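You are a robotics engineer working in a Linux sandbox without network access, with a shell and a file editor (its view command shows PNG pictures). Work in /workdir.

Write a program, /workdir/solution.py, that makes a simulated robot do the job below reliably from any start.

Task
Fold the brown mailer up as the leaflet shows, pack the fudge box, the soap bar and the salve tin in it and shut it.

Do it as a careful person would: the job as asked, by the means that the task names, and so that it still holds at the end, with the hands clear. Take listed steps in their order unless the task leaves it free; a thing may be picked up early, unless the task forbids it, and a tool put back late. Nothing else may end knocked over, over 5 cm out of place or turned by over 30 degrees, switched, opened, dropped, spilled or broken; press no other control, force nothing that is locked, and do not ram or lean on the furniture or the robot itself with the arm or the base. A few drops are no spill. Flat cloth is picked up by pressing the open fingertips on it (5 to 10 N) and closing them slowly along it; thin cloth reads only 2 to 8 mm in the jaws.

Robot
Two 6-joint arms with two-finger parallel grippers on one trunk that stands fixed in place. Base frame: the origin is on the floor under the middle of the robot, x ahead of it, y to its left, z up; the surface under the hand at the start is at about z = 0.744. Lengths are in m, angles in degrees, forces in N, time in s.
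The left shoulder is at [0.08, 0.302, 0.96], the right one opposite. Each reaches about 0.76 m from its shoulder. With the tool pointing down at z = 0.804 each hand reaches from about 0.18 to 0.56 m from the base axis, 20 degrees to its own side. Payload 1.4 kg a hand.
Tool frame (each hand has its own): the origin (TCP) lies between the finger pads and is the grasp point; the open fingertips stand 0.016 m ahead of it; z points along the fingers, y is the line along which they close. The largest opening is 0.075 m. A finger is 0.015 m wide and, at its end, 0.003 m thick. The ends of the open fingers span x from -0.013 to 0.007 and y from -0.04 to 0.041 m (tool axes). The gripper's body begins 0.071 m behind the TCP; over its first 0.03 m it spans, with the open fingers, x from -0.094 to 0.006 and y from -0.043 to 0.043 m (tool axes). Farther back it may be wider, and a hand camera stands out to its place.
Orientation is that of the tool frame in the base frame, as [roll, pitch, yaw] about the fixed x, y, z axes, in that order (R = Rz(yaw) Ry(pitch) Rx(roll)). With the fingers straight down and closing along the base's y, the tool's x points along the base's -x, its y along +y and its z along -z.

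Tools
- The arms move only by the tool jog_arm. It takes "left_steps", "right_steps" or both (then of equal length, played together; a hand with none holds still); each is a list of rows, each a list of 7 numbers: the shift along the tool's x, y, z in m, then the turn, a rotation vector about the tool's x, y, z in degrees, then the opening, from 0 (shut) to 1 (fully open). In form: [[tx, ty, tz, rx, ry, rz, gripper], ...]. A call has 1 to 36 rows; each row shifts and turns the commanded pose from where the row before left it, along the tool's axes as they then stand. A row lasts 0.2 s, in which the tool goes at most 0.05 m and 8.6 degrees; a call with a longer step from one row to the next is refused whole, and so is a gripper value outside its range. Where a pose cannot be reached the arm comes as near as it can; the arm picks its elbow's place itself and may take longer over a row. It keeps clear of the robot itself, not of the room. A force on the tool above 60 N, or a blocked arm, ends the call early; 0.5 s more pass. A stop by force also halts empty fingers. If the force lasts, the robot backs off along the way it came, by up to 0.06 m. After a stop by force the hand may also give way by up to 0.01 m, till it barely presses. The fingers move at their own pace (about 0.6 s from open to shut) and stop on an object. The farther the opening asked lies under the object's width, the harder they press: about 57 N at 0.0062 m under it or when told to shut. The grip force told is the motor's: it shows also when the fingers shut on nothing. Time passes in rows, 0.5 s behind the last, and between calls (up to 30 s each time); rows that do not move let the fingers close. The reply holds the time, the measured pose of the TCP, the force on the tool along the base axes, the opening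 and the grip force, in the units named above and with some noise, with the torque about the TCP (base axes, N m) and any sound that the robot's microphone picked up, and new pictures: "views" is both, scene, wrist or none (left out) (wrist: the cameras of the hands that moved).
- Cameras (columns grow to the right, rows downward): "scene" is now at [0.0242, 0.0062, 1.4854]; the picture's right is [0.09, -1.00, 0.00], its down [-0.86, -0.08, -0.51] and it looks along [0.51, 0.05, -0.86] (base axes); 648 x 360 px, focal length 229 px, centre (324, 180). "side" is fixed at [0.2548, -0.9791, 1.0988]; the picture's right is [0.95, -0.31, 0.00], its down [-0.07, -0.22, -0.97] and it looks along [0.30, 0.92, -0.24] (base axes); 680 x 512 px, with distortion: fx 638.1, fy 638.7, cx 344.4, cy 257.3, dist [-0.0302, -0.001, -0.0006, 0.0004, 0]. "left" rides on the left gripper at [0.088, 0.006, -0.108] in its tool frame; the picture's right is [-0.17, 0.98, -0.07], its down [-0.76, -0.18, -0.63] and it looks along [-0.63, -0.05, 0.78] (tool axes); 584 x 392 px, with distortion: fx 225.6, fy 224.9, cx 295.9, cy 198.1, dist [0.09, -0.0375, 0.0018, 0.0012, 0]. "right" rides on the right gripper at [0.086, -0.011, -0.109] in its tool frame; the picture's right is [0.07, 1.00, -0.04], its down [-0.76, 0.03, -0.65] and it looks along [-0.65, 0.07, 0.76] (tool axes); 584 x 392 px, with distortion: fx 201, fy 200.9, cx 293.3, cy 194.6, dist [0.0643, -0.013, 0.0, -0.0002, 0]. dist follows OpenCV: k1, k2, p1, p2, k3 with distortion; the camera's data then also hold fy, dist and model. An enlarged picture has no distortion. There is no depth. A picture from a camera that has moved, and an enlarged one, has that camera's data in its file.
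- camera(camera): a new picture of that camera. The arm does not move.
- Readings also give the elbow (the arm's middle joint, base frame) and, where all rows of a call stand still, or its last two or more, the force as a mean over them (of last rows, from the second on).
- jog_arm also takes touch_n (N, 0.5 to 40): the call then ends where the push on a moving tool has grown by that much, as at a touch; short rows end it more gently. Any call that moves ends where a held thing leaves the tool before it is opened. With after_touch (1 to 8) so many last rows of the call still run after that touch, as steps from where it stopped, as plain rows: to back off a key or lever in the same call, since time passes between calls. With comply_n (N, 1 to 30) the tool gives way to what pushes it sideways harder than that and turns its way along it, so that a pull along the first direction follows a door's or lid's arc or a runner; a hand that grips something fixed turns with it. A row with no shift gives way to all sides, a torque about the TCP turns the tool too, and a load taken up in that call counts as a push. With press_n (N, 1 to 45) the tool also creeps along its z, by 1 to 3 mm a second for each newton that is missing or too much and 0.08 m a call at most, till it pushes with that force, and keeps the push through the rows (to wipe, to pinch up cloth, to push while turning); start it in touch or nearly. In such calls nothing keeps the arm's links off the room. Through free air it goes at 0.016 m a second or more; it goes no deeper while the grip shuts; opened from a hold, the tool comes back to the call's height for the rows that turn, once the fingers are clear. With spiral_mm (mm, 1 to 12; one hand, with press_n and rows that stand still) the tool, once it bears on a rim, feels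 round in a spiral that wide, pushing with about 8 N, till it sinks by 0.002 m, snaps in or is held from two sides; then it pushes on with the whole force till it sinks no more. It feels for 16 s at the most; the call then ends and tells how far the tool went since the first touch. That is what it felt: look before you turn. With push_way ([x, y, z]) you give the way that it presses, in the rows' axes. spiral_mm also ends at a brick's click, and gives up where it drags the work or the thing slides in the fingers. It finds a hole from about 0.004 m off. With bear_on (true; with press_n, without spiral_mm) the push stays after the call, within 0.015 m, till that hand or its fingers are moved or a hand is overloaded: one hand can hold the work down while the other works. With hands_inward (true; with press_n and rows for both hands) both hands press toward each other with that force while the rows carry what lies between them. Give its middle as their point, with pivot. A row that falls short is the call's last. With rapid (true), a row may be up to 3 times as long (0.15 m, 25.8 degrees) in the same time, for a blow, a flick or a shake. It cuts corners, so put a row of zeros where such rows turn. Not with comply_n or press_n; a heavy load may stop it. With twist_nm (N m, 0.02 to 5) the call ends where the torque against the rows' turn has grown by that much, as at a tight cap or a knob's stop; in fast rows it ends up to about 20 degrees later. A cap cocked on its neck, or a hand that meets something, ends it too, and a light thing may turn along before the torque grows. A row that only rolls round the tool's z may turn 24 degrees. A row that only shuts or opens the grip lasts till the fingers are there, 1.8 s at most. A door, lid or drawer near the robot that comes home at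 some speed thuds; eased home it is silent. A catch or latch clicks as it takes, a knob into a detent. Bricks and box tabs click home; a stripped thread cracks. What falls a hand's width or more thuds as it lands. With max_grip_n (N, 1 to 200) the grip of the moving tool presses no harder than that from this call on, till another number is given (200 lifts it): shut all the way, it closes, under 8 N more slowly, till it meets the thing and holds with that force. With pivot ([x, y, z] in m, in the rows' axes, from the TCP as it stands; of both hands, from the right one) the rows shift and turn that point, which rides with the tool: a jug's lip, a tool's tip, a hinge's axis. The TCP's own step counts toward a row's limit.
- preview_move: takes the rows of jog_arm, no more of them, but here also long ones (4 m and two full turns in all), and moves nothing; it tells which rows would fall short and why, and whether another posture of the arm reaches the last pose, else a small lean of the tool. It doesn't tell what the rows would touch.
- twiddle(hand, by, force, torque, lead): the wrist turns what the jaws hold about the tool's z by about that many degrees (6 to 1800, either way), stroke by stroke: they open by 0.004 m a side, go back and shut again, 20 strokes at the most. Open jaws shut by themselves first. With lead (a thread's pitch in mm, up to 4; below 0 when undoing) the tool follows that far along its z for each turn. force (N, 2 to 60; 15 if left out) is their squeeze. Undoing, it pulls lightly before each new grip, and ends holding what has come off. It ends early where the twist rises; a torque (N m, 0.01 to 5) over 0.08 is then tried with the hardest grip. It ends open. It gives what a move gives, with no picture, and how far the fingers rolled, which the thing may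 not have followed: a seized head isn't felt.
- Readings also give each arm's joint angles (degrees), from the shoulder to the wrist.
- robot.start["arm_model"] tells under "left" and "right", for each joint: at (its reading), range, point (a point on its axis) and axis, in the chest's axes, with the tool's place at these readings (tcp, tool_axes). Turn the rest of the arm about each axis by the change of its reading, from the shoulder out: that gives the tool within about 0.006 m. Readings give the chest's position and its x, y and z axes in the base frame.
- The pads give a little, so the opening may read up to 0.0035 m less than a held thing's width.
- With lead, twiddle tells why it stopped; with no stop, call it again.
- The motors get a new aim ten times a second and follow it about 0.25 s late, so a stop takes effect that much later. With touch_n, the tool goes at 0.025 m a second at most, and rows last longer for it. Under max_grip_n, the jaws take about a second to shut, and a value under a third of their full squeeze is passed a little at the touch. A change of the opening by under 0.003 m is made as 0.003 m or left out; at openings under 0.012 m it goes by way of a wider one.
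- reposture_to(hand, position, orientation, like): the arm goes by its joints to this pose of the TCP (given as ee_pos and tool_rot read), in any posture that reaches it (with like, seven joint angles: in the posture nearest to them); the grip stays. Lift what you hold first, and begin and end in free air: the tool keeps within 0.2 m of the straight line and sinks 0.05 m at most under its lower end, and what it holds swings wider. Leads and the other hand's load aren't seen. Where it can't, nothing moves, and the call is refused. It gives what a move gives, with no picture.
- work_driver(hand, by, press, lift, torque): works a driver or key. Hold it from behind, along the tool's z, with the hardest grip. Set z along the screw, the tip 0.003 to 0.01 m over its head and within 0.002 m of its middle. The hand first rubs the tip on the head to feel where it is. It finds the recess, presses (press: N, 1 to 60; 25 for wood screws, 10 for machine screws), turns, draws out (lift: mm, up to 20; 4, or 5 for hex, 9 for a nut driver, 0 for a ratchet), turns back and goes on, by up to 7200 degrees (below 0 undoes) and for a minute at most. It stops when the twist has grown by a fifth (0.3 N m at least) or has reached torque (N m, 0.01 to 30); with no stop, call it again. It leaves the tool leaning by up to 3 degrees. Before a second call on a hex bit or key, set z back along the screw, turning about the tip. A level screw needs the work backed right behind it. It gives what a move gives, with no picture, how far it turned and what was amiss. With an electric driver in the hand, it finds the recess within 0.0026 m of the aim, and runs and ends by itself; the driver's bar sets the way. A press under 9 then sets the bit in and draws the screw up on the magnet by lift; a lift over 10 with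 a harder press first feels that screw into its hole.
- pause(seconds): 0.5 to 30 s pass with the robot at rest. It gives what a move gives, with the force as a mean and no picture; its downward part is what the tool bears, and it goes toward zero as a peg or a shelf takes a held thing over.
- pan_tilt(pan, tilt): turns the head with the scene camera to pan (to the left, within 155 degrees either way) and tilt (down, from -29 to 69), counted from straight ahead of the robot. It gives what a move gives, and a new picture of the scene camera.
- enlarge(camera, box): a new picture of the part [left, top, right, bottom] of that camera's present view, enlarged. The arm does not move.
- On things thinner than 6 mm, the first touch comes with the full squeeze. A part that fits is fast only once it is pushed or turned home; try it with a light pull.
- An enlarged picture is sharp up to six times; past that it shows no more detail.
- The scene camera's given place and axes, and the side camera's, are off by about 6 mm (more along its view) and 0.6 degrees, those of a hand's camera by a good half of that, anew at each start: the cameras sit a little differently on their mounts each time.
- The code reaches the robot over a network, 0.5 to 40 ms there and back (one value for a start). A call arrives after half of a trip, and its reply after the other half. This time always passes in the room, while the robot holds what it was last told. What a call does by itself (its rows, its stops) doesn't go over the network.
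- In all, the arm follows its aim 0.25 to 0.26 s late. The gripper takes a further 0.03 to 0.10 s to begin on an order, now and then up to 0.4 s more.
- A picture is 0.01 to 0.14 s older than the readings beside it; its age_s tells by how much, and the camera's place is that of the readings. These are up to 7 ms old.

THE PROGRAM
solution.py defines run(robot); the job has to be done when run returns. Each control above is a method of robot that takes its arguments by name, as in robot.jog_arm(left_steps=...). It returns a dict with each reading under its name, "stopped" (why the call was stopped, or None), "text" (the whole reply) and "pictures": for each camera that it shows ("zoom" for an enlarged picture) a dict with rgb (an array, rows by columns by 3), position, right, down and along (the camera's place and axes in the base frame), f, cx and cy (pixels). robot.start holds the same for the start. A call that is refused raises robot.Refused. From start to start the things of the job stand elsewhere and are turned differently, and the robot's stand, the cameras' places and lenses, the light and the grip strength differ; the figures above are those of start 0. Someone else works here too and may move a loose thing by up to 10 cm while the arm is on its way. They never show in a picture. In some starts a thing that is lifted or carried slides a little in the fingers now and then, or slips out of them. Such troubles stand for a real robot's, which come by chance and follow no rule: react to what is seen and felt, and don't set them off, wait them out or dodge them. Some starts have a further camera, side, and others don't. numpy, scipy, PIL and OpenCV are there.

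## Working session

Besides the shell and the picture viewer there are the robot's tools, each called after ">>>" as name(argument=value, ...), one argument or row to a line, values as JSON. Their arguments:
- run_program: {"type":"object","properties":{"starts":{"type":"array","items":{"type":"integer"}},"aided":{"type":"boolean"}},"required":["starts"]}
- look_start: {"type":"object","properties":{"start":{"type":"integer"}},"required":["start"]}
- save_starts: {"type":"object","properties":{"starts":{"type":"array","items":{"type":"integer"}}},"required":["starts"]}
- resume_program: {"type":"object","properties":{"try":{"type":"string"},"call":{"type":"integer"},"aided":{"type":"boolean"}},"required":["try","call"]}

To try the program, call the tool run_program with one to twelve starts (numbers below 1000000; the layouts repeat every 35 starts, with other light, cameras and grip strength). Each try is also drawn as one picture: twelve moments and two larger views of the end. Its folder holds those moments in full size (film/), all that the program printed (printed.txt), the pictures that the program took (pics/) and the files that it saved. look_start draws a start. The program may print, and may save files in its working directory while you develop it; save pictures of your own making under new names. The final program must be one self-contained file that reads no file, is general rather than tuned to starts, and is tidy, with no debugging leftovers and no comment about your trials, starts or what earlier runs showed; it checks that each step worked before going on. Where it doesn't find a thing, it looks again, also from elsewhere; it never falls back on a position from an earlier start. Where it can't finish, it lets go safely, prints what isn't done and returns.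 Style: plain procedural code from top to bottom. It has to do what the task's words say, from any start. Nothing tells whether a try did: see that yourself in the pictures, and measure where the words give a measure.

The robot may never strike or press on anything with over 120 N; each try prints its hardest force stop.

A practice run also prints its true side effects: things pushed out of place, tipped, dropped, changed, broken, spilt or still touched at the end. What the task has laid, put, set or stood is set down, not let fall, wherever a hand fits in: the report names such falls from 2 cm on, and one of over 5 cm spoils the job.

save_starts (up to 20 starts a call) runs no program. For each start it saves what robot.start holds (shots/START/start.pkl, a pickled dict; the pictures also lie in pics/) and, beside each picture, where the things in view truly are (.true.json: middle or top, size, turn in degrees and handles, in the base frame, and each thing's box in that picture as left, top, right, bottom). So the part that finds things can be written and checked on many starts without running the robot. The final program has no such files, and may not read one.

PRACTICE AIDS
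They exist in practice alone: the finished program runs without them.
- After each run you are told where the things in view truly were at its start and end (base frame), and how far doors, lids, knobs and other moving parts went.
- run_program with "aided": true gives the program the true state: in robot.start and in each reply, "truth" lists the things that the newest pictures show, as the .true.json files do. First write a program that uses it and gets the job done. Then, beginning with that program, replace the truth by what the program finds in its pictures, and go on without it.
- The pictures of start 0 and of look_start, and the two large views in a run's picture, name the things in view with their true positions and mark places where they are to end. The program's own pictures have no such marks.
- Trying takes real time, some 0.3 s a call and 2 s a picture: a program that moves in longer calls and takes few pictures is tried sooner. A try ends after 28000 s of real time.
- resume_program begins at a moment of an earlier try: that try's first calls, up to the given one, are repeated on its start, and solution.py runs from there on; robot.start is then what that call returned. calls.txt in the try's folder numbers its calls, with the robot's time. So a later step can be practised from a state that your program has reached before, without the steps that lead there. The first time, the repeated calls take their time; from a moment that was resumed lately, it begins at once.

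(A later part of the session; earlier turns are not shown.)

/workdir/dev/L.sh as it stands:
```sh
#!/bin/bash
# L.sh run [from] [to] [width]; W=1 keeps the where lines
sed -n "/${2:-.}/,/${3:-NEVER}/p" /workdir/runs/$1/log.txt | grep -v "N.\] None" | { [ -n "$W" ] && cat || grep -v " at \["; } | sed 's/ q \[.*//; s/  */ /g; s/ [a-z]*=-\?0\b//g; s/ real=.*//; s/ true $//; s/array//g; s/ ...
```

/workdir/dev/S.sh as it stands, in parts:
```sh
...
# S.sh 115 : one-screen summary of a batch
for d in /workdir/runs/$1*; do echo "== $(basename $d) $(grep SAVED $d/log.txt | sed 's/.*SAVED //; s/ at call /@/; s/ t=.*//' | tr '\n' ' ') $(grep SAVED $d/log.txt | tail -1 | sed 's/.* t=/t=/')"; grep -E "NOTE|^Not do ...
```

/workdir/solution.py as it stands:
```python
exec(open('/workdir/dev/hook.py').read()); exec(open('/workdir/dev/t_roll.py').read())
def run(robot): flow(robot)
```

>>> run_program(
  starts=[190,191,192,193,194,195,196,197,198,199,200,202],
  aided=true,
)

```text
start 190: the program ran to its end; ended at 808 s after 629 calls; force stops 1, the hardest at 232 N; side effects: none; picture: runs/162_start190/film.png
truly, at the start (base frame, m): brown mailer middle [0.473, 0.179, 0.749], turned 166.0 degrees; fudge box middle [0.376, 0.466, 0.758], turned -155.0 degrees; brown mailer inside top [0.472, 0.175, 0.751], turned 166.0 degrees; soap bar middle [0.297, 0.413, 0.758], turned 136.0 degrees; salve tin middle [0.431, -0.269, 0.757], turned -144.0 degrees; brown mailer right lid wing middle [0.322, 0.029, 0.749], turned to 0.0 degrees (shut 90.0, open 0.0); brown mailer right back ear middle [0.334, 0.12, 0.749], turned to 0.0 degrees (shut 90.0, open 0.0); brown mailer tuck flap middle [0.409, -0.081, 0.749], turned to -0.0 degrees (shut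 90.0, open 0.0); brown mailer lid middle [0.43, 0.003, 0.749], turned to -0.0 degrees (shut 90.0, open 0.0); brown mailer right inner wall middle [0.277, 0.227, 0.749], turned to 0.0 degrees (shut 90.0, open 0.0); brown mailer right front ear middle [0.377, 0.296, 0.749], turned to -0.0 degrees (shut 90.0, open 0.0); brown mailer right wall top middle [0.311, 0.219, 0.749], turned to 0.0 degrees (shut 90.0, open 0.0); brown mailer right outer wall middle [0.346, 0.21, 0.749], turned to -0.0 degrees (shut 90.0, open 0.0); brown mailer back wall middle [0.451, 0.09, 0.749], turned to -0.0 degrees (shut 90.0, open 0.0); brown mailer left lid wing middle [0.538, -0.024, 0.749], turned to 0.0 degrees (shut 90.0, open 0.0); brown mailer front wall middle [0.495, 0.268, 0.749], turned to 0.0 degrees (shut 90.0, open 0.0)
truly, at the end (base frame, m): brown mailer middle [0.416, -0.012, 0.749], turned -92.0 degrees; soap bar middle [0.42, -0.068, 0.761], turned 178.0 degrees
truly, parts that move: brown mailer right lid wing turns from 90 (shut) to 0 (open) degrees: 0 at the start, 0 to 158.9 on the way, 91.5 at the end; brown mailer right back ear turns from 90 (shut) to 0 (open) degrees: 0 at the start, -71.7 to 154.7 on the way, 90.1 at the end; brown mailer tuck flap turns from 90 (shut) to 0 (open) degrees: -0 at the start, -0 to 118.3 on the way, 88.5 at the end; brown mailer lid turns from 90 (shut) to 0 (open) degrees: -0 at the start, -15 to 91.1 on the way, 91.1 at the end; brown mailer right inner wall turns from 90 (shut) to 0 (open) degrees: 0 at the start, 0 to 110.2 on the way, 87.9 at the end; brown mailer right front ear turns from 90 (shut) to 0 (open) degrees: -0 at the start, -76.7 to 157.7 on the way, 89.5 at the end; brown mailer right wall top turns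 from 90 (shut) to 0 (open) degrees: 0 at the start, -0.4 to 98.5 on the way, 91.5 at the end; brown mailer right outer wall turns from 90 (shut) to 0 (open) degrees: -0 at the start, -0 to 90.4 on the way, 89.6 at the end
FAILED shut 607 t=786 RuntimeError('an arm was stopped on its way') ['shut_lid:149', 'tuck_in:100', 'work:61', 'move:52', 'move:268']

start 191: the program ran to its end; ended at 812 s after 633 calls; force stops 0; side effects: none; picture: runs/162_start191/film.png
truly, at the start (base frame, m): brown mailer middle [0.422, 0.034, 0.741], turned -159.0 degrees; fudge box middle [0.433, 0.453, 0.749], turned -133.0 degrees; brown mailer inside top [0.424, 0.03, 0.742], turned -159.0 degrees; soap bar middle [0.362, 0.304, 0.749], turned 94.0 degrees; salve tin middle [0.347, -0.277, 0.749], turned 31.0 degrees; brown mailer right back ear middle [0.342, -0.094, 0.741], turned to 0.0 degrees (shut 90.0, open 0.0); brown mailer right outer wall middle [0.3, -0.014, 0.741], turned to -0.0 degrees (shut 90.0, open 0.0); brown mailer right wall top middle [0.267, -0.027, 0.741], turned to -0.0 degrees (shut 90.0, open 0.0); brown mailer right inner wall middle [0.234, -0.04, 0.741], turned to -0.0 degrees (shut 90.0, open 0.0); brown mailer right lid wing middle [0.385, -0.176, 0.741], turned to 0.0 degrees (shut 90.0, open 0.0); brown mailer back wall middle [0.456, -0.051, 0.741], turned to -0.0 degrees (shut 90.0, open 0.0); brown mailer right front ear middle [0.277, 0.074, 0.741], turned to -0.0 degrees (shut 90.0, open 0.0); brown mailer lid middle [0.489, -0.135, 0.741], turned to -0.0 degrees (shut 90.0, open 0.0); brown mailer front wall middle [0.389, 0.119, 0.741], turned to 0.0 degrees (shut 90.0, open 0.0); brown mailer tuck flap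 middle [0.52, -0.215, 0.741], turned to -0.0 degrees (shut 90.0, open 0.0); brown mailer left back ear middle [0.568, -0.006, 0.741], turned to 0.0 degrees (shut 90.0, open 0.0)
truly, at the end (base frame, m): brown mailer middle [0.408, 0.001, 0.741], turned -87.0 degrees; soap bar middle [0.413, -0.055, 0.752], turned -177.0 degrees; salve tin middle [0.409, 0.002, 0.752], turned 109.0 degrees
truly, parts that move: brown mailer right back ear turns from 90 (shut) to 0 (open) degrees: 0 at the start, -60.1 to 148.8 on the way, 90.1 at the end; brown mailer right outer wall turns from 90 (shut) to 0 (open) degrees: -0 at the start, -0 to 90.4 on the way, 89.6 at the end; brown mailer right wall top turns from 90 (shut) to 0 (open) degrees: -0 at the start, -0.4 to 99 on the way, 91.5 at the end; brown mailer right inner wall turns from 90 (shut) to 0 (open) degrees: -0 at the start, -0 to 114.9 on the way, 87.9 at the end; brown mailer right lid wing turns from 90 (shut) to 0 (open) degrees: 0 at the start, 0 to 157.5 on the way, 90.9 at the end; brown mailer back wall turns from 90 (shut) to 0 (open) degrees: -0 at the start, -0 to 158.9 on the way, 90.9 at the end; brown mailer right front ear turns from 90 (shut) to 0 (open) degrees: -0 at the start, -75.7 to 163.9 on the way, 89.5 at the end; brown mailer lid turns from 90 (shut) to 0 (open) degrees: -0 at the start, -12.1 to 91.4 on the way, 91.4 at the end

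start 192: the program ran to its end; ended at 762 s after 601 calls; force stops 0; side effects: none; picture: runs/162_start192/film.png
truly, at the start (base frame, m): brown mailer middle [0.471, 0.052, 0.734], turned 28.0 degrees; fudge box middle [0.383, -0.356, 0.743], turned 105.0 degrees; brown mailer inside top [0.469, 0.055, 0.736], turned 28.0 degrees; soap bar middle [0.279, 0.362, 0.743], turned 143.0 degrees; salve tin middle [0.482, 0.369, 0.742], turned 43.0 degrees; brown mailer lid middle [0.386, 0.212, 0.734], turned to -0.0 degrees (shut 90.0, open 0.0); brown mailer tuck flap middle [0.346, 0.289, 0.734], turned to -0.0 degrees (shut 90.0, open 0.0); brown mailer left lid wing middle [0.288, 0.161, 0.734], turned to 0.0 degrees (shut 90.0, open 0.0); brown mailer left inner wall middle [0.292, -0.042, 0.734], turned to 0.0 degrees (shut 90.0, open 0.0); brown mailer back wall middle [0.428, 0.133, 0.734], turned to -0.0 degrees (shut 90.0, open 0.0); brown mailer left wall top middle [0.323, -0.026, 0.734], turned to 0.0 degrees (shut 90.0, open 0.0); brown mailer left back ear middle [0.321, 0.075, 0.734], turned to 0.0 degrees (shut 90.0, open 0.0); brown mailer right lid wing middle [0.484, 0.265, 0.734], turned to 0.0 degrees (shut 90.0, open 0.0); brown mailer left outer wall middle [0.355, -0.009, 0.734], turned to -0.0 degrees (shut 90.0, open 0.0); brown mailer left front ear middle [0.405, -0.084, 0.734], turned to -0.0 degrees (shut 90.0, open 0.0); brown mailer right back ear middle [0.536, 0.188, 0.734], turned to 0.0 degrees (shut 90.0, open 0.0)
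truly, at the end (base frame, m): brown mailer middle [0.409, -0.004, 0.734], turned -89.0 degrees; soap bar middle [0.413, -0.06, 0.746], turned -177.0 degrees
truly, parts that move: brown mailer lid turns from 90 (shut) to 0 (open) degrees: -0 at the start, -14.1 to 91.1 on the way, 91.1 at the end; brown mailer tuck flap turns from 90 (shut) to 0 (open) degrees: -0 at the start, -0 to 120.3 on the way, 88.5 at the end; brown mailer left lid wing turns from 90 (shut) to 0 (open) degrees: 0 at the start, 0 to 159.3 on the way, 91 at the end; brown mailer left inner wall turns from 90 (shut) to 0 (open) degrees: 0 at the start, 0 to 117.1 on the way, 93.6 at the end; brown mailer back wall turns from 90 (shut) to 0 (open) degrees: -0 at the start, -0 to 160 on the way, 91.1 at the end; brown mailer left wall top turns from 90 (shut) to 0 (open) degrees: 0 at the start, 0 to 86.3 on the way, 85.7 at the end; brown mailer left back ear turns from 90 (shut) to 0 (open) degrees: 0 at the start, -70.6 to 152.7 on the way, 89.5 at the end; brown mailer right lid wing turns from 90 (shut) to 0 (open) degrees: 0 at the start, 0 to 159 on the way, 91.5 at the end

start 193: the program ran to its end; ended at 813 s after 643 calls; force stops 0; side effects: none; picture: runs/162_start193/film.png
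truly, at the start (base frame, m): brown mailer middle [0.463, 0.053, 0.749], turned -71.0 degrees; fudge box middle [0.469, 0.457, 0.758], turned 138.0 degrees; brown mailer inside top [0.467, 0.054, 0.751], turned -71.0 degrees; soap bar middle [0.375, 0.368, 0.758], turned -24.0 degrees; salve tin middle [0.316, -0.119, 0.758], turned -11.0 degrees; brown mailer front wall middle [0.377, 0.023, 0.749], turned to 0.0 degrees (shut 90.0, open 0.0); brown mailer left inner wall middle [0.397, 0.244, 0.749], turned to 0.0 degrees (shut 90.0, open 0.0); brown mailer left wall top middle [0.408, 0.211, 0.749], turned to 0.0 degrees (shut 90.0, open 0.0); brown mailer left front ear middle [0.338, 0.138, 0.749], turned to -0.0 degrees (shut 90.0, open 0.0); brown mailer right front ear middle [0.417, -0.091, 0.749], turned to -0.0 degrees (shut 90.0, open 0.0); brown mailer left outer wall middle [0.42, 0.177, 0.749], turned to -0.0 degrees (shut 90.0, open 0.0); brown mailer left back ear middle [0.508, 0.197, 0.749], turned to 0.0 degrees (shut 90.0, open 0.0); brown mailer right outer wall middle [0.506, -0.071, 0.749], turned to -0.0 degrees (shut 90.0, open 0.0); brown mailer right wall top middle [0.517, -0.105, 0.749], turned to 0.0 degrees (shut 90.0, open 0.0); brown mailer right inner wall middle [0.529, -0.138, 0.749], turned to 0.0 degrees (shut 90.0, open 0.0); brown mailer back wall middle [0.549, 0.083, 0.749], turned to -0.0 degrees (shut 90.0, open 0.0)
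truly, at the end (base frame, m): brown mailer middle [0.397, 0.002, 0.749], turned -89.0 degrees; soap bar middle [0.402, -0.054, 0.761], turned 1.0 degrees; salve tin middle [0.399, 0.001, 0.761], turned 70.0 degrees
truly, parts that move: brown mailer front wall turns from 90 (shut) to 0 (open) degrees: 0 at the start, 0 to 160.2 on the way, 89.2 at the end; brown mailer left inner wall turns from 90 (shut) to 0 (open) degrees: 0 at the start, 0 to 101.9 on the way, 88.1 at the end; brown mailer left wall top turns from 90 (shut) to 0 (open) degrees: 0 at the start, 0 to 98.5 on the way, 91.3 at the end; brown mailer left front ear turns from 90 (shut) to 0 (open) degrees: -0 at the start, -74.6 to 157.6 on the way, 89.6 at the end; brown mailer right front ear turns from 90 (shut) to 0 (open) degrees: -0 at the start, -74.6 to 158 on the way, 89.5 at the end; brown mailer left outer wall turns from 90 (shut) to 0 (open) degrees: -0 at the start, -0 to 90.4 on the way, 89.6 at the end; brown mailer left back ear turns from 90 (shut) to 0 (open) degrees: 0 at the start, -68.3 to 151.5 on the way, 89.7 at the end; brown mailer right outer wall turns from 90 (shut) to 0 (open) degrees: -0 at the start, -0 to 90.4 on the way, 89.6 at the end

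start 194: the program ran to its end; ended at 780 s after 622 calls; force stops 0; side effects: none; picture: runs/162_start194/film.png
truly, at the start (base frame, m): brown mailer middle [0.289, 0.083, 0.751], turned -101.0 degrees; fudge box middle [0.486, 0.25, 0.76], turned 44.0 degrees; brown mailer inside top [0.293, 0.083, 0.753], turned -101.0 degrees; soap bar middle [0.413, 0.383, 0.76], turned 19.0 degrees; salve tin middle [0.346, -0.368, 0.758], turned -161.0 degrees; brown mailer right outer wall middle [0.265, -0.045, 0.751], turned to -0.0 degrees (shut 90.0, open 0.0); brown mailer left wall top middle [0.32, 0.247, 0.751], turned to 0.0 degrees (shut 90.0, open 0.0); brown mailer left outer wall middle [0.313, 0.212, 0.751], turned to -0.0 degrees (shut 90.0, open 0.0); brown mailer right wall top middle [0.259, -0.081, 0.751], turned to 0.0 degrees (shut 90.0, open 0.0); brown mailer left inner wall middle [0.326, 0.282, 0.751], turned to 0.0 degrees (shut 90.0, open 0.0); brown mailer right front ear middle [0.179, -0.019, 0.751], turned to -0.0 degrees (shut 90.0, open 0.0); brown mailer right back ear middle [0.356, -0.052, 0.751], turned to 0.0 degrees (shut 90.0, open 0.0); brown mailer right inner wall middle [0.252, -0.115, 0.751], turned to 0.0 degrees (shut 90.0, open 0.0); brown mailer left back ear middle [0.4, 0.186, 0.751], turned to 0.0 degrees (shut 90.0, open 0.0); brown mailer left front ear middle [0.223, 0.219, 0.751], turned to -0.0 degrees (shut 90.0, open 0.0); brown mailer front wall middle [0.2, 0.1, 0.751], turned to 0.0 degrees (shut 90.0, open 0.0)
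truly, at the end (base frame, m): brown mailer middle [0.401, -0.001, 0.751], turned -90.0 degrees; soap bar middle [0.406, -0.058, 0.763], turned 0.0 degrees
truly, parts that move: brown mailer right outer wall turns from 90 (shut) to 0 (open) degrees: -0 at the start, -0 to 90.4 on the way, 89.6 at the end; brown mailer left wall top turns from 90 (shut) to 0 (open) degrees: 0 at the start, 0 to 98.7 on the way, 93 at the end; brown mailer left outer wall turns from 90 (shut) to 0 (open) degrees: -0 at the start, -0 to 90.4 on the way, 89.6 at the end; brown mailer right wall top turns from 90 (shut) to 0 (open) degrees: 0 at the start, -0.4 to 94.1 on the way, 91 at the end; brown mailer left inner wall turns from 90 (shut) to 0 (open) degrees: 0 at the start, 0 to 104.2 on the way, 86.4 at the end; brown mailer right front ear turns from 90 (shut) to 0 (open) degrees: -0 at the start, -75.4 to 155.7 on the way, 89.5 at the end; brown mailer right back ear turns from 90 (shut) to 0 (open) degrees: 0 at the start, -75.6 to 154.6 on the way, 89.5 at the end; brown mailer right inner wall turns from 90 (shut) to 0 (open) degrees: 0 at the start, 0 to 119.7 on the way, 88.4 at the end

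start 195: the program ran to its end; ended at 779 s after 611 calls; force stops 0; side effects: fudge broken; picture: runs/162_start195/film.png
truly, at the start (base frame, m): brown mailer middle [0.483, 0.014, 0.74], turned -59.0 degrees; fudge box middle [0.517, 0.261, 0.749], turned 97.0 degrees; brown mailer inside top [0.486, 0.016, 0.742], turned -59.0 degrees; soap bar middle [0.696, 0.271, 0.749], turned 2.0 degrees; salve tin middle [0.539, -0.289, 0.748], turned 110.0 degrees; brown mailer front wall middle [0.405, -0.033, 0.74], turned to 0.0 degrees (shut 90.0, open 0.0); brown mailer left front ear middle [0.343, 0.071, 0.74], turned to -0.0 degrees (shut 90.0, open 0.0); brown mailer right front ear middle [0.468, -0.136, 0.74], turned to -0.0 degrees (shut 90.0, open 0.0); brown mailer left outer wall middle [0.415, 0.126, 0.74], turned to -0.0 degrees (shut 90.0, open 0.0); brown mailer left wall top middle [0.396, 0.157, 0.74], turned to 0.0 degrees (shut 90.0, open 0.0); brown mailer right outer wall middle [0.551, -0.098, 0.74], turned to -0.0 degrees (shut 90.0, open 0.0); brown mailer left inner wall middle [0.378, 0.187, 0.74], turned to 0.0 degrees (shut 90.0, open 0.0); brown mailer right wall top middle [0.569, -0.129, 0.74], turned to 0.0 degrees (shut 90.0, open 0.0); brown mailer back wall middle [0.561, 0.062, 0.74], turned to -0.0 degrees (shut 90.0, open 0.0); brown mailer right inner wall middle [0.587, -0.159, 0.74], turned to 0.0 degrees (shut 90.0, open 0.0); brown mailer left back ear middle [0.497, 0.164, 0.74], turned to 0.0 degrees (shut 90.0, open 0.0)
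truly, at the end (base frame, m): brown mailer middle [0.415, 0.0, 0.74], turned -90.0 degrees; soap bar middle [0.418, -0.052, 0.752], turned 0.0 degrees
truly, parts that move: brown mailer front wall turns from 90 (shut) to 0 (open) degrees: 0 at the start, 0 to 160.5 on the way, 89.2 at the end; brown mailer left front ear turns from 90 (shut) to 0 (open) degrees: -0 at the start, -75.6 to 152.8 on the way, 89.5 at the end; brown mailer right front ear turns from 90 (shut) to 0 (open) degrees: -0 at the start, -75.6 to 155.2 on the way, 89.5 at the end; brown mailer left outer wall turns from 90 (shut) to 0 (open) degrees: -0 at the start, -0.9 to 90.4 on the way, 89.6 at the end; brown mailer left wall top turns from 90 (shut) to 0 (open) degrees: 0 at the start, 0 to 98.5 on the way, 90.2 at the end; brown mailer right outer wall turns from 90 (shut) to 0 (open) degrees: -0 at the start, -0.1 to 90.4 on the way, 89.6 at the end; brown mailer left inner wall turns from 90 (shut) to 0 (open) degrees: 0 at the start, 0 to 109.5 on the way, 89.2 at the end; brown mailer right wall top turns from 90 (shut) to 0 (open) degrees: 0 at the start, -0.4 to 98.8 on the way, 90.6 at the end

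start 196: the program ran to its end; ended at 756 s after 611 calls; force stops 0; side effects: none; picture: runs/162_start196/film.png
truly, at the start (base frame, m): brown mailer middle [0.35, 0.004, 0.747], turned -20.0 degrees; fudge box middle [0.211, 0.454, 0.755], turned 101.0 degrees; brown mailer inside top [0.352, 0.008, 0.748], turned -20.0 degrees; soap bar middle [0.352, 0.498, 0.756], turned 28.0 degrees; salve tin middle [0.279, -0.23, 0.755], turned -153.0 degrees; brown mailer left outer wall middle [0.228, 0.05, 0.747], turned to -0.0 degrees (shut 90.0, open 0.0); brown mailer left front ear middle [0.205, -0.038, 0.747], turned to -0.0 degrees (shut 90.0, open 0.0); brown mailer left wall top middle [0.194, 0.063, 0.747], turned to -0.0 degrees (shut 90.0, open 0.0); brown mailer front wall middle [0.319, -0.081, 0.747], turned to 0.0 degrees (shut 90.0, open 0.0); brown mailer left inner wall middle [0.161, 0.075, 0.747], turned to -0.0 degrees (shut 90.0, open 0.0); brown mailer left back ear middle [0.268, 0.131, 0.747], turned to 0.0 degrees (shut 90.0, open 0.0); brown mailer back wall middle [0.382, 0.09, 0.747], turned to -0.0 degrees (shut 90.0, open 0.0); brown mailer left lid wing middle [0.31, 0.214, 0.747], turned to 0.0 degrees (shut 90.0, open 0.0); brown mailer tuck flap middle [0.444, 0.255, 0.747], turned to -0.0 degrees (shut 90.0, open 0.0); brown mailer lid middle [0.414, 0.174, 0.747], turned to -0.0 degrees (shut 90.0, open 0.0); brown mailer right front ear middle [0.433, -0.122, 0.747], turned to -0.0 degrees (shut 90.0, open 0.0)
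truly, at the end (base frame, m): brown mailer middle [0.416, 0.001, 0.747], turned -90.0 degrees; soap bar middle [0.421, -0.051, 0.759], turned 1.0 degrees; salve tin middle [0.419, 0.005, 0.758], turned 145.0 degrees
truly, parts that move: brown mailer left outer wall turns from 90 (shut) to 0 (open) degrees: -0 at the start, -0 to 90.4 on the way, 89.6 at the end; brown mailer left front ear turns from 90 (shut) to 0 (open) degrees: -0 at the start, -76.5 to 158.1 on the way, 89.5 at the end; brown mailer left wall top turns from 90 (shut) to 0 (open) degrees: -0 at the start, -0 to 94 on the way, 92.5 at the end; brown mailer front wall turns from 90 (shut) to 0 (open) degrees: 0 at the start, -0.1 to 160.7 on the way, 89.3 at the end; brown mailer left inner wall turns from 90 (shut) to 0 (open) degrees: -0 at the start, -0 to 104.2 on the way, 86.8 at the end; brown mailer left back ear turns from 90 (shut) to 0 (open) degrees: 0 at the start, -73.6 to 151.8 on the way, 89.5 at the end; brown mailer back wall turns from 90 (shut) to 0 (open) degrees: -0 at the start, -0 to 160.9 on the way, 91.1 at the end; brown mailer left lid wing turns from 90 (shut) to 0 (open) degrees: 0 at the start, 0 to 158.7 on the way, 90.3 at the end
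FAILED back 138 t=174 RuntimeError('an arm was stopped on its way') ['fold_back_wall:215', 'press_on:41', 'move:52', 'move:268']
FAILED back 157 t=210 RuntimeError('an arm was stopped on its way') ['fold_back_wall:216', 'lift_flap:123', 'work:61', 'move:52', 'move:268']

start 197: the program ran to its end; ended at 822 s after 661 calls; force stops 0; side effects: none; picture: runs/162_start197/film.png
truly, at the start (base frame, m): brown mailer middle [0.429, -0.048, 0.733], turned 60.0 degrees; fudge box middle [0.386, 0.473, 0.742], turned 120.0 degrees; brown mailer inside top [0.426, -0.046, 0.734], turned 60.0 degrees; soap bar middle [0.32, 0.276, 0.741], turned -49.0 degrees; salve tin middle [0.387, -0.388, 0.741], turned 167.0 degrees; brown mailer right lid wing middle [0.328, 0.14, 0.733], turned to 0.0 degrees (shut 90.0, open 0.0); brown mailer left back ear middle [0.29, -0.107, 0.733], turned to 0.0 degrees (shut 90.0, open 0.0); brown mailer left lid wing middle [0.216, -0.052, 0.733], turned to 0.0 degrees (shut 90.0, open 0.0); brown mailer right back ear middle [0.413, 0.102, 0.733], turned to 0.0 degrees (shut 90.0, open 0.0); brown mailer back wall middle [0.35, -0.002, 0.733], turned to -0.0 degrees (shut 90.0, open 0.0); brown mailer lid middle [0.273, 0.044, 0.733], turned to -0.0 degrees (shut 90.0, open 0.0); brown mailer left outer wall middle [0.363, -0.161, 0.733], turned to -0.0 degrees (shut 90.0, open 0.0); brown mailer left wall top middle [0.345, -0.192, 0.733], turned to 0.0 degrees (shut 90.0, open 0.0); brown mailer tuck flap middle [0.198, 0.087, 0.733], turned to -0.0 degrees (shut 90.0, open 0.0); brown mailer left inner wall middle [0.327, -0.223, 0.733], turned to 0.0 degrees (shut 90.0, open 0.0); brown mailer right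 wall top middle [0.513, 0.096, 0.733], turned to 0.0 degrees (shut 90.0, open 0.0)
truly, at the end (base frame, m): brown mailer middle [0.396, 0.009, 0.733], turned -90.0 degrees; soap bar middle [0.402, -0.043, 0.744], turned 2.0 degrees; salve tin middle [0.399, 0.011, 0.744], turned 122.0 degrees
truly, parts that move: brown mailer right lid wing turns from 90 (shut) to 0 (open) degrees: 0 at the start, 0 to 158.2 on the way, 90.9 at the end; brown mailer left back ear turns from 90 (shut) to 0 (open) degrees: 0 at the start, -68.7 to 152.4 on the way, 90 at the end; brown mailer left lid wing turns from 90 (shut) to 0 (open) degrees: 0 at the start, 0 to 158.7 on the way, 90.8 at the end; brown mailer right back ear turns from 90 (shut) to 0 (open) degrees: 0 at the start, -68.7 to 155.4 on the way, 89.5 at the end; brown mailer back wall turns from 90 (shut) to 0 (open) degrees: -0 at the start, -0 to 159.5 on the way, 91.1 at the end; brown mailer lid turns from 90 (shut) to 0 (open) degrees: -0 at the start, -15.6 to 91.2 on the way, 91.1 at the end; brown mailer left outer wall turns from 90 (shut) to 0 (open) degrees: -0 at the start, -0 to 90.4 on the way, 89.6 at the end; brown mailer left wall top turns from 90 (shut) to 0 (open) degrees: 0 at the start, -0.1 to 98.4 on the way, 87.5 at the end

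start 198: the program ran to its end; ended at 756 s after 598 calls; force stops 0; side effects: none; picture: runs/162_start198/film.png
truly, at the start (base frame, m): brown mailer middle [0.354, -0.068, 0.742], turned -50.0 degrees; fudge box middle [0.342, 0.246, 0.751], turned 0.0 degrees; brown mailer inside top [0.357, -0.065, 0.743], turned -50.0 degrees; soap bar middle [0.492, 0.288, 0.75], turned -92.0 degrees; salve tin middle [0.345, -0.321, 0.749], turned -9.0 degrees; brown mailer front wall middle [0.285, -0.127, 0.742], turned to 0.0 degrees (shut 90.0, open 0.0); brown mailer right front ear middle [0.364, -0.219, 0.742], turned to -0.0 degrees (shut 90.0, open 0.0); brown mailer right outer wall middle [0.439, -0.167, 0.742], turned to -0.0 degrees (shut 90.0, open 0.0); brown mailer left front ear middle [0.207, -0.034, 0.742], turned to -0.0 degrees (shut 90.0, open 0.0); brown mailer right wall top middle [0.462, -0.195, 0.742], turned to 0.0 degrees (shut 90.0, open 0.0); brown mailer left outer wall middle [0.269, 0.032, 0.742], turned to -0.0 degrees (shut 90.0, open 0.0); brown mailer back wall middle [0.424, -0.008, 0.742], turned to -0.0 degrees (shut 90.0, open 0.0); brown mailer right inner wall middle [0.485, -0.222, 0.742], turned to 0.0 degrees (shut 90.0, open 0.0); brown mailer right back ear middle [0.501, -0.102, 0.742], turned to 0.0 degrees (shut 90.0, open 0.0); brown mailer left wall top middle [0.246, 0.059, 0.742], turned to -0.0 degrees (shut 90.0, open 0.0); brown mailer left back ear middle [0.344, 0.083, 0.742], turned to 0.0 degrees (shut 90.0, open 0.0)
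truly, at the end (base frame, m): brown mailer middle [0.414, -0.003, 0.742], turned -89.0 degrees; soap bar middle [0.418, -0.058, 0.753], turned 2.0 degrees
truly, parts that move: brown mailer front wall turns from 90 (shut) to 0 (open) degrees: 0 at the start, 0 to 160.5 on the way, 89.3 at the end; brown mailer right front ear turns from 90 (shut) to 0 (open) degrees: -0 at the start, -75.6 to 163 on the way, 89.5 at the end; brown mailer right outer wall turns from 90 (shut) to 0 (open) degrees: -0 at the start, -0 to 90.4 on the way, 89.6 at the end; brown mailer left front ear turns from 90 (shut) to 0 (open) degrees: -0 at the start, -75.6 to 157.2 on the way, 89.5 at the end; brown mailer right wall top turns from 90 (shut) to 0 (open) degrees: 0 at the start, -0.4 to 99 on the way, 93 at the end; brown mailer left outer wall turns from 90 (shut) to 0 (open) degrees: -0 at the start, -0 to 90.4 on the way, 89.6 at the end; brown mailer back wall turns from 90 (shut) to 0 (open) degrees: -0 at the start, -0 to 161.7 on the way, 91.1 at the end; brown mailer right inner wall turns from 90 (shut) to 0 (open) degrees: 0 at the start, 0 to 114.9 on the way, 86.4 at the end

start 199: the program ran to its end; ended at 797 s after 660 calls; force stops 0; side effects: fudge broken; picture: runs/162_start199/film.png
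truly, at the start (base frame, m): brown mailer middle [0.372, 0.004, 0.732], turned -42.0 degrees; fudge box middle [0.382, 0.309, 0.741], turned 169.0 degrees; brown mailer inside top [0.375, 0.007, 0.734], turned -42.0 degrees; soap bar middle [0.286, 0.228, 0.741], turned 62.0 degrees; salve tin middle [0.25, -0.271, 0.74], turned -87.0 degrees; brown mailer front wall middle [0.312, -0.064, 0.732], turned to 0.0 degrees (shut 90.0, open 0.0); brown mailer right front ear middle [0.403, -0.144, 0.732], turned to -0.0 degrees (shut 90.0, open 0.0); brown mailer left front ear middle [0.222, 0.017, 0.732], turned to -0.0 degrees (shut 90.0, open 0.0); brown mailer right outer wall middle [0.47, -0.083, 0.732], turned to -0.0 degrees (shut 90.0, open 0.0); brown mailer left back ear middle [0.341, 0.152, 0.732], turned to 0.0 degrees (shut 90.0, open 0.0); brown mailer right wall top middle [0.497, -0.107, 0.732], turned to 0.0 degrees (shut 90.0, open 0.0); brown mailer left outer wall middle [0.274, 0.091, 0.732], turned to -0.0 degrees (shut 90.0, open 0.0); brown mailer left wall top middle [0.247, 0.115, 0.732], turned to 0.0 degrees (shut 90.0, open 0.0); brown mailer left inner wall middle [0.221, 0.138, 0.732], turned to 0.0 degrees (shut 90.0, open 0.0); brown mailer right inner wall middle [0.523, -0.13, 0.732], turned to 0.0 degrees (shut 90.0, open 0.0); brown mailer back wall middle [0.433, 0.073, 0.732], turned to -0.0 degrees (shut 90.0, open 0.0)
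truly, at the end (base frame, m): brown mailer middle [0.407, 0.007, 0.732], turned -90.0 degrees; soap bar middle [0.412, -0.04, 0.744], turned 0.0 degrees
truly, parts that move: brown mailer front wall turns from 90 (shut) to 0 (open) degrees: 0 at the start, 0 to 160.5 on the way, 89.3 at the end; brown mailer right front ear turns from 90 (shut) to 0 (open) degrees: -0 at the start, -75.5 to 154 on the way, 89.5 at the end; brown mailer left front ear turns from 90 (shut) to 0 (open) degrees: -0 at the start, -75.5 to 156.7 on the way, 89.5 at the end; brown mailer right outer wall turns from 90 (shut) to 0 (open) degrees: -0 at the start, -0 to 90.4 on the way, 89.6 at the end; brown mailer left back ear turns from 90 (shut) to 0 (open) degrees: 0 at the start, -73.6 to 153.5 on the way, 90 at the end; brown mailer right wall top turns from 90 (shut) to 0 (open) degrees: 0 at the start, -0.3 to 99.3 on the way, 93 at the end; brown mailer left outer wall turns from 90 (shut) to 0 (open) degrees: -0 at the start, -0 to 90.4 on the way, 89.6 at the end; brown mailer left wall top turns from 90 (shut) to 0 (open) degrees: 0 at the start, 0 to 98.5 on the way, 88.4 at the end

start 200: the program ran to its end; ended at 805 s after 630 calls; force stops 0; side effects: none; picture: runs/162_start200/film.png
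truly, at the start (base frame, m): brown mailer middle [0.413, -0.044, 0.743], turned -162.0 degrees; fudge box middle [0.322, 0.108, 0.752], turned 45.0 degrees; brown mailer inside top [0.414, -0.048, 0.745], turned -162.0 degrees; soap bar middle [0.474, 0.319, 0.751], turned 177.0 degrees; salve tin middle [0.299, -0.495, 0.751], turned 51.0 degrees; brown mailer right back ear middle [0.326, -0.168, 0.743], turned to 0.0 degrees (shut 90.0, open 0.0); brown mailer back wall middle [0.442, -0.131, 0.743], turned to -0.0 degrees (shut 90.0, open 0.0); brown mailer right lid wing middle [0.365, -0.252, 0.743], turned to 0.0 degrees (shut 90.0, open 0.0); brown mailer right outer wall middle [0.289, -0.086, 0.743], turned to -0.0 degrees (shut 90.0, open 0.0); brown mailer right wall top middle [0.255, -0.097, 0.743], turned to -0.0 degrees (shut 90.0, open 0.0); brown mailer lid middle [0.47, -0.217, 0.743], turned to -0.0 degrees (shut 90.0, open 0.0); brown mailer right front ear middle [0.27, 0.003, 0.743], turned to -0.0 degrees (shut 90.0, open 0.0); brown mailer right inner wall middle [0.221, -0.108, 0.743], turned to -0.0 degrees (shut 90.0, open 0.0); brown mailer front wall middle [0.384, 0.042, 0.743], turned to 0.0 degrees (shut 90.0, open 0.0); brown mailer tuck flap middle [0.497, -0.299, 0.743], turned to -0.0 degrees (shut 90.0, open 0.0); brown mailer left back ear middle [0.556, -0.092, 0.743], turned to 0.0 degrees (shut 90.0, open 0.0)
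truly, at the end (base frame, m): brown mailer middle [0.413, 0.002, 0.743], turned -89.0 degrees; soap bar middle [0.417, -0.055, 0.754], turned -176.0 degrees
truly, parts that move: brown mailer right back ear turns from 90 (shut) to 0 (open) degrees: 0 at the start, -77.4 to 154.2 on the way, 89.5 at the end; brown mailer back wall turns from 90 (shut) to 0 (open) degrees: -0 at the start, -0 to 162.1 on the way, 91.1 at the end; brown mailer right lid wing turns from 90 (shut) to 0 (open) degrees: 0 at the start, 0 to 160.8 on the way, 92.5 at the end; brown mailer right outer wall turns from 90 (shut) to 0 (open) degrees: -0 at the start, -0 to 90.4 on the way, 89.6 at the end; brown mailer right wall top turns from 90 (shut) to 0 (open) degrees: -0 at the start, -0.4 to 98.6 on the way, 93.4 at the end; brown mailer lid turns from 90 (shut) to 0 (open) degrees: -0 at the start, -18.1 to 91.1 on the way, 91.1 at the end; brown mailer right front ear turns from 90 (shut) to 0 (open) degrees: -0 at the start, -75.8 to 155.3 on the way, 89.5 at the end; brown mailer right inner wall turns from 90 (shut) to 0 (open) degrees: -0 at the start, -0 to 105.6 on the way, 86 at the end

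start 202: the program ran to its end; ended at 846 s after 690 calls; force stops 0; side effects: none; picture: runs/162_start202/film.png
truly, at the start (base frame, m): brown mailer middle [0.279, -0.008, 0.745], turned -85.0 degrees; fudge box middle [0.504, 0.252, 0.754], turned -103.0 degrees; brown mailer inside top [0.283, -0.008, 0.746], turned -85.0 degrees; soap bar middle [0.335, 0.347, 0.754], turned 103.0 degrees; salve tin middle [0.235, -0.309, 0.753], turned 169.0 degrees; brown mailer right outer wall middle [0.29, -0.139, 0.745], turned to -0.0 degrees (shut 90.0, open 0.0); brown mailer right back ear middle [0.379, -0.122, 0.745], turned to 0.0 degrees (shut 90.0, open 0.0); brown mailer right wall top middle [0.293, -0.175, 0.745], turned to 0.0 degrees (shut 90.0, open 0.0); brown mailer back wall middle [0.371, -0.001, 0.745], turned to -0.0 degrees (shut 90.0, open 0.0); brown mailer right inner wall middle [0.296, -0.21, 0.745], turned to 0.0 degrees (shut 90.0, open 0.0); brown mailer right front ear middle [0.2, -0.137, 0.745], turned to -0.0 degrees (shut 90.0, open 0.0); brown mailer right lid wing middle [0.47, -0.104, 0.745], turned to 0.0 degrees (shut 90.0, open 0.0); brown mailer left inner wall middle [0.262, 0.193, 0.745], turned to 0.0 degrees (shut 90.0, open 0.0); brown mailer front wall middle [0.188, -0.016, 0.745], turned to 0.0 degrees (shut 90.0, open 0.0); brown mailer left wall top middle [0.265, 0.158, 0.745], turned to 0.0 degrees (shut 90.0, open 0.0); brown mailer left back ear middle [0.359, 0.12, 0.745], turned to 0.0 degrees (shut 90.0, open 0.0)
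truly, at the end (base frame, m): brown mailer middle [0.407, -0.007, 0.745], turned -91.0 degrees; soap bar middle [0.408, -0.062, 0.757], turned -1.0 degrees
truly, parts that move: brown mailer right outer wall turns from 90 (shut) to 0 (open) degrees: -0 at the start, -0 to 90.4 on the way, 89.6 at the end; brown mailer right back ear turns from 90 (shut) to 0 (open) degrees: 0 at the start, -74.2 to 155.3 on the way, 89.5 at the end; brown mailer right wall top turns from 90 (shut) to 0 (open) degrees: 0 at the start, -0.4 to 99.1 on the way, 92.1 at the end; brown mailer back wall turns from 90 (shut) to 0 (open) degrees: -0 at the start, -0 to 162.2 on the way, 91 at the end; brown mailer right inner wall turns from 90 (shut) to 0 (open) degrees: 0 at the start, -0.2 to 116.7 on the way, 87.2 at the end; brown mailer right front ear turns from 90 (shut) to 0 (open) degrees: -0 at the start, -75.3 to 157.3 on the way, 89.5 at the end; brown mailer right lid wing turns from 90 (shut) to 0 (open) degrees: 0 at the start, 0 to 159.5 on the way, 91.6 at the end; brown mailer left inner wall turns from 90 (shut) to 0 (open) degrees: 0 at the start, 0 to 118.4 on the way, 91.3 at the end
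```

```bash
cd /workdir && cp hist/161.py solution.py; W=1 dev/L.sh 162_start190 "SAVED wings" NEVER 420; echo; W=1 dev/L.sh 162_start196 "SAVED front" "SAVED back" 420; for s in 195 199; do echo; grep -E "pick|set (T|F)|goods|seen" runs/162_start$s/log.txt | sed 's/, (.soap., \[-\?[0-9]\{3\}.*//' | cut -c1-130; done; sed -n 600,610p runs/162_start190/calls.txt
```

```text
SAVED wings at call 577 t=737
582 right at [ 0.9 8.9 159.7] err [ 0.9 0.1 -4.5] F [-0.1 1.5 -2.3] gap 0.0
 rw=92 t=113 l=4 bw=90 lw=91
shut_lid 589 t=760 moved 0,-1,-0.0 t=65 | err -0.8,-1.1,-0.0 true liw=87
600 right at [-38.6 -44.5 75.1] err [1.4 2.4 1.1] F [-1.8 2.5 -3.3] gap 42.3
 rw=92 t=118 l=66 bw=91 lw=91
605 NOTE ['stopped in row 25 (left hand): the force on the tool passed its limit at 232 N (the readings are from after the stop); the commanded pose is now the measured one'] stopped in row 25 (left hand): the force on the tool passed its limit at 232 N (the readings are from after the stop); the commanded pose is now the measured one
FAILED shut 607 t=786 RuntimeError('an arm was stopped on its way') ['shut_lid:149', 'tuck_in:100', 'work:61', 'move:52', 'move:268']
Trouble in shutting the lid: an arm was stopped on its way
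run 618 t=799 moved 0,1,-0.0 fw=89 bw=90 l=36 t=18 lfe=90 lbe=90 low=90 lwt=90 liw=90 lw=93 rfe=90 rbe=90 row=90 rwt=90 riw=90 rw=84 | err 0.0,0.5,-91.6
side view 89.9 88.0
 t=88 l=91
 t=88 l=91 rwt=92 bw=91 fw=89 lwt=92
SAVED shut at call 629 t=808

SAVED front at call 134 t=166
136 NOTE ['stopped in row 12 (right hand): the arm was blocked; the commanded pose is now the measured one'] stopped in row 12 (right hand): the arm was blocked; the commanded pose is now the measured one
FAILED back 138 t=174 RuntimeError('an arm was stopped on its way') ['back_wall:215', 'press_on:41', 'move:52', 'move:268']
Trouble in raising the back wall: an arm was stopped on its way
run 147 t=185 moved 0,0,-0.0 fw=94 t=2 lfe=-42 lbe=2 low=2 lwt=-2 lw=4 rfe=-41 rwt=1 riw=-1 | err -0.3,-0.2,-15.3
154 55 42 left at [ -1.1 278.7 40.4] err [-1.1 5.9 -8. ] F [ -0.2 -11. -4.1] gap 74.9
155 NOTE ['stopped in row 5 (right hand): the arm was blocked; the commanded pose is now the measured one'] stopped in row 5 (right hand): the arm was blocked; the commanded pose is now the measured one
FAILED back 157 t=210 RuntimeError('an arm was stopped on its way') ['back_wall:216', 'lift_flap:123', 'work:61', 'move:52', 'move:268']
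Trouble in raising the back wall: an arm was stopped on its way
run 168 t=223 moved 1,0,-0.0 fw=94 t=15 lfe=-42 low=3 lwt=-2 lw=2 rfe=-42 rbe=-2 rwt=-1 rw=-2 | err 0.1,0.4,-15.3
 lfe=-42 fw=82 lbe=-74 bw=161 t=20 l=-16 rfe=-42 rbe=-74
back_wall 192 t=265 moved 0,0,0.5 fw=82 bw=98 l=-5 t=21 lbe=-41 rbe=-2 | err -0.7,-0.1,0.2
SAVED back at call 194 t=268

79 t=91 pick fudge box None
95 t=106 pick fudge box ('left', 29.3)
98 t=112 set True [554. 425.]
430 t=578 pick fudge box ('left', 28.6)
437 -58,34 lag -1,4 g29 90 90 89 | 439 t=587 set True [405.  53.]
   goods [('fudge', [-58, -10, 13], 90, 0)
   seen {'fudge': [[-73, -43], [-29, 32]]}
458 t=603 pick soap bar ('left', 44.9)
465 -164,45 lag -2,5 g45 90 90 89 | 467 t=613 set True [407. -47.]
   goods [('fudge', [-58, -10, 13], 90, 0), ('soap', [52, 3, 13], 90, 0), ('salve', [289, 122, 9], -160, 0)]
   seen {'soap ': [[29, 73], [-29, 36]], 'fudge': [[-73, -43], [-29, 32]]}
487 t=630 pick salve tin ('right', 48.7)
494 -128,35 lag -1,2 g49 90 91 89 | 496 t=638 set True [408.   8.]
   goods [('fudge', [-57, -10, 13], 89, 0), ('soap', [53, 2, 13], 89, 0), ('salve', [-6, -1, 12], -93, 0)]
   seen {'soap ': [[29, 73], [-30, 37]], 'salve': [[-30, 16], [-23, 22]], 'fudge': [[-73, -43], [-30, 32]]}

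79 t=86 pick fudge box None
93 t=96 pick fudge box None
107 t=107 pick fudge box None
121 t=118 pick fudge box None
140 t=136 pick soap bar ('left', 41.4)
143 t=142 set True [298. 401.]
454 t=575 pick fudge box ('left', 26.2)
461 -60,32 lag -1,6 g26 90 88 91 | 463 t=584 set True [407.  52.]
   goods [('fudge', [-56, -12, 13], -91, 0)
   seen {'fudge': [[-69, -41], [-29, 29]]}
483 t=600 pick soap bar ('left', 41.4)
490 -163,46 lag 0,3 g41 90 88 91 | 492 t=609 set True [408. -41.]
   goods [('fudge', [-56, -12, 13], -91, 0), ('soap', [47, 5, 13], 90, 0), ('salve', [279, -156, 9], 3, 0)]
   seen {'soap ': [[26, 67], [-26, 36]], 'fudge': [[-69, -41], [-29, 29]]}
512 t=626 pick salve tin ('right', 47.7)
   goods [('fudge', [-55, -12, 13], -91, 0), ('soap', [48, 5, 13], 90, 0), ('salve', [289, -94, 9], -52, 0)]
   seen {'soap ': [[26, 67], [-26, 36]], 'fudge': [[-68, -41], [-28, 29]]}
535 t=646 pick salve tin ('right', 47.3)
542 -128,36 lag -2,1 g47 90 93 86 | 544 t=655 set True [407.  12.]
   goods [('fudge', [-55, -12, 13], -91, 0), ('soap', [48, 5, 13], 90, 0), ('salve', [-7, 2, 12], 8, 0)]
   seen {'soap ': [[26, 67], [-26, 36]], 'salve': [[-30, 16], [-20, 24]], 'fudge': [[-68, -41], [-29, 29]]}
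600 777.5 s jog_arm
601 777.5 s enlarge
602 777.5 s camera
603 777.6 s camera
604 778.8 s jog_arm
605 784.2 s jog_arm
606 784.9 s reposture_to
607 785.7 s reposture_to
608 786.4 s reposture_to
609 787.1 s reposture_to
610 788.5 s jog_arm
```

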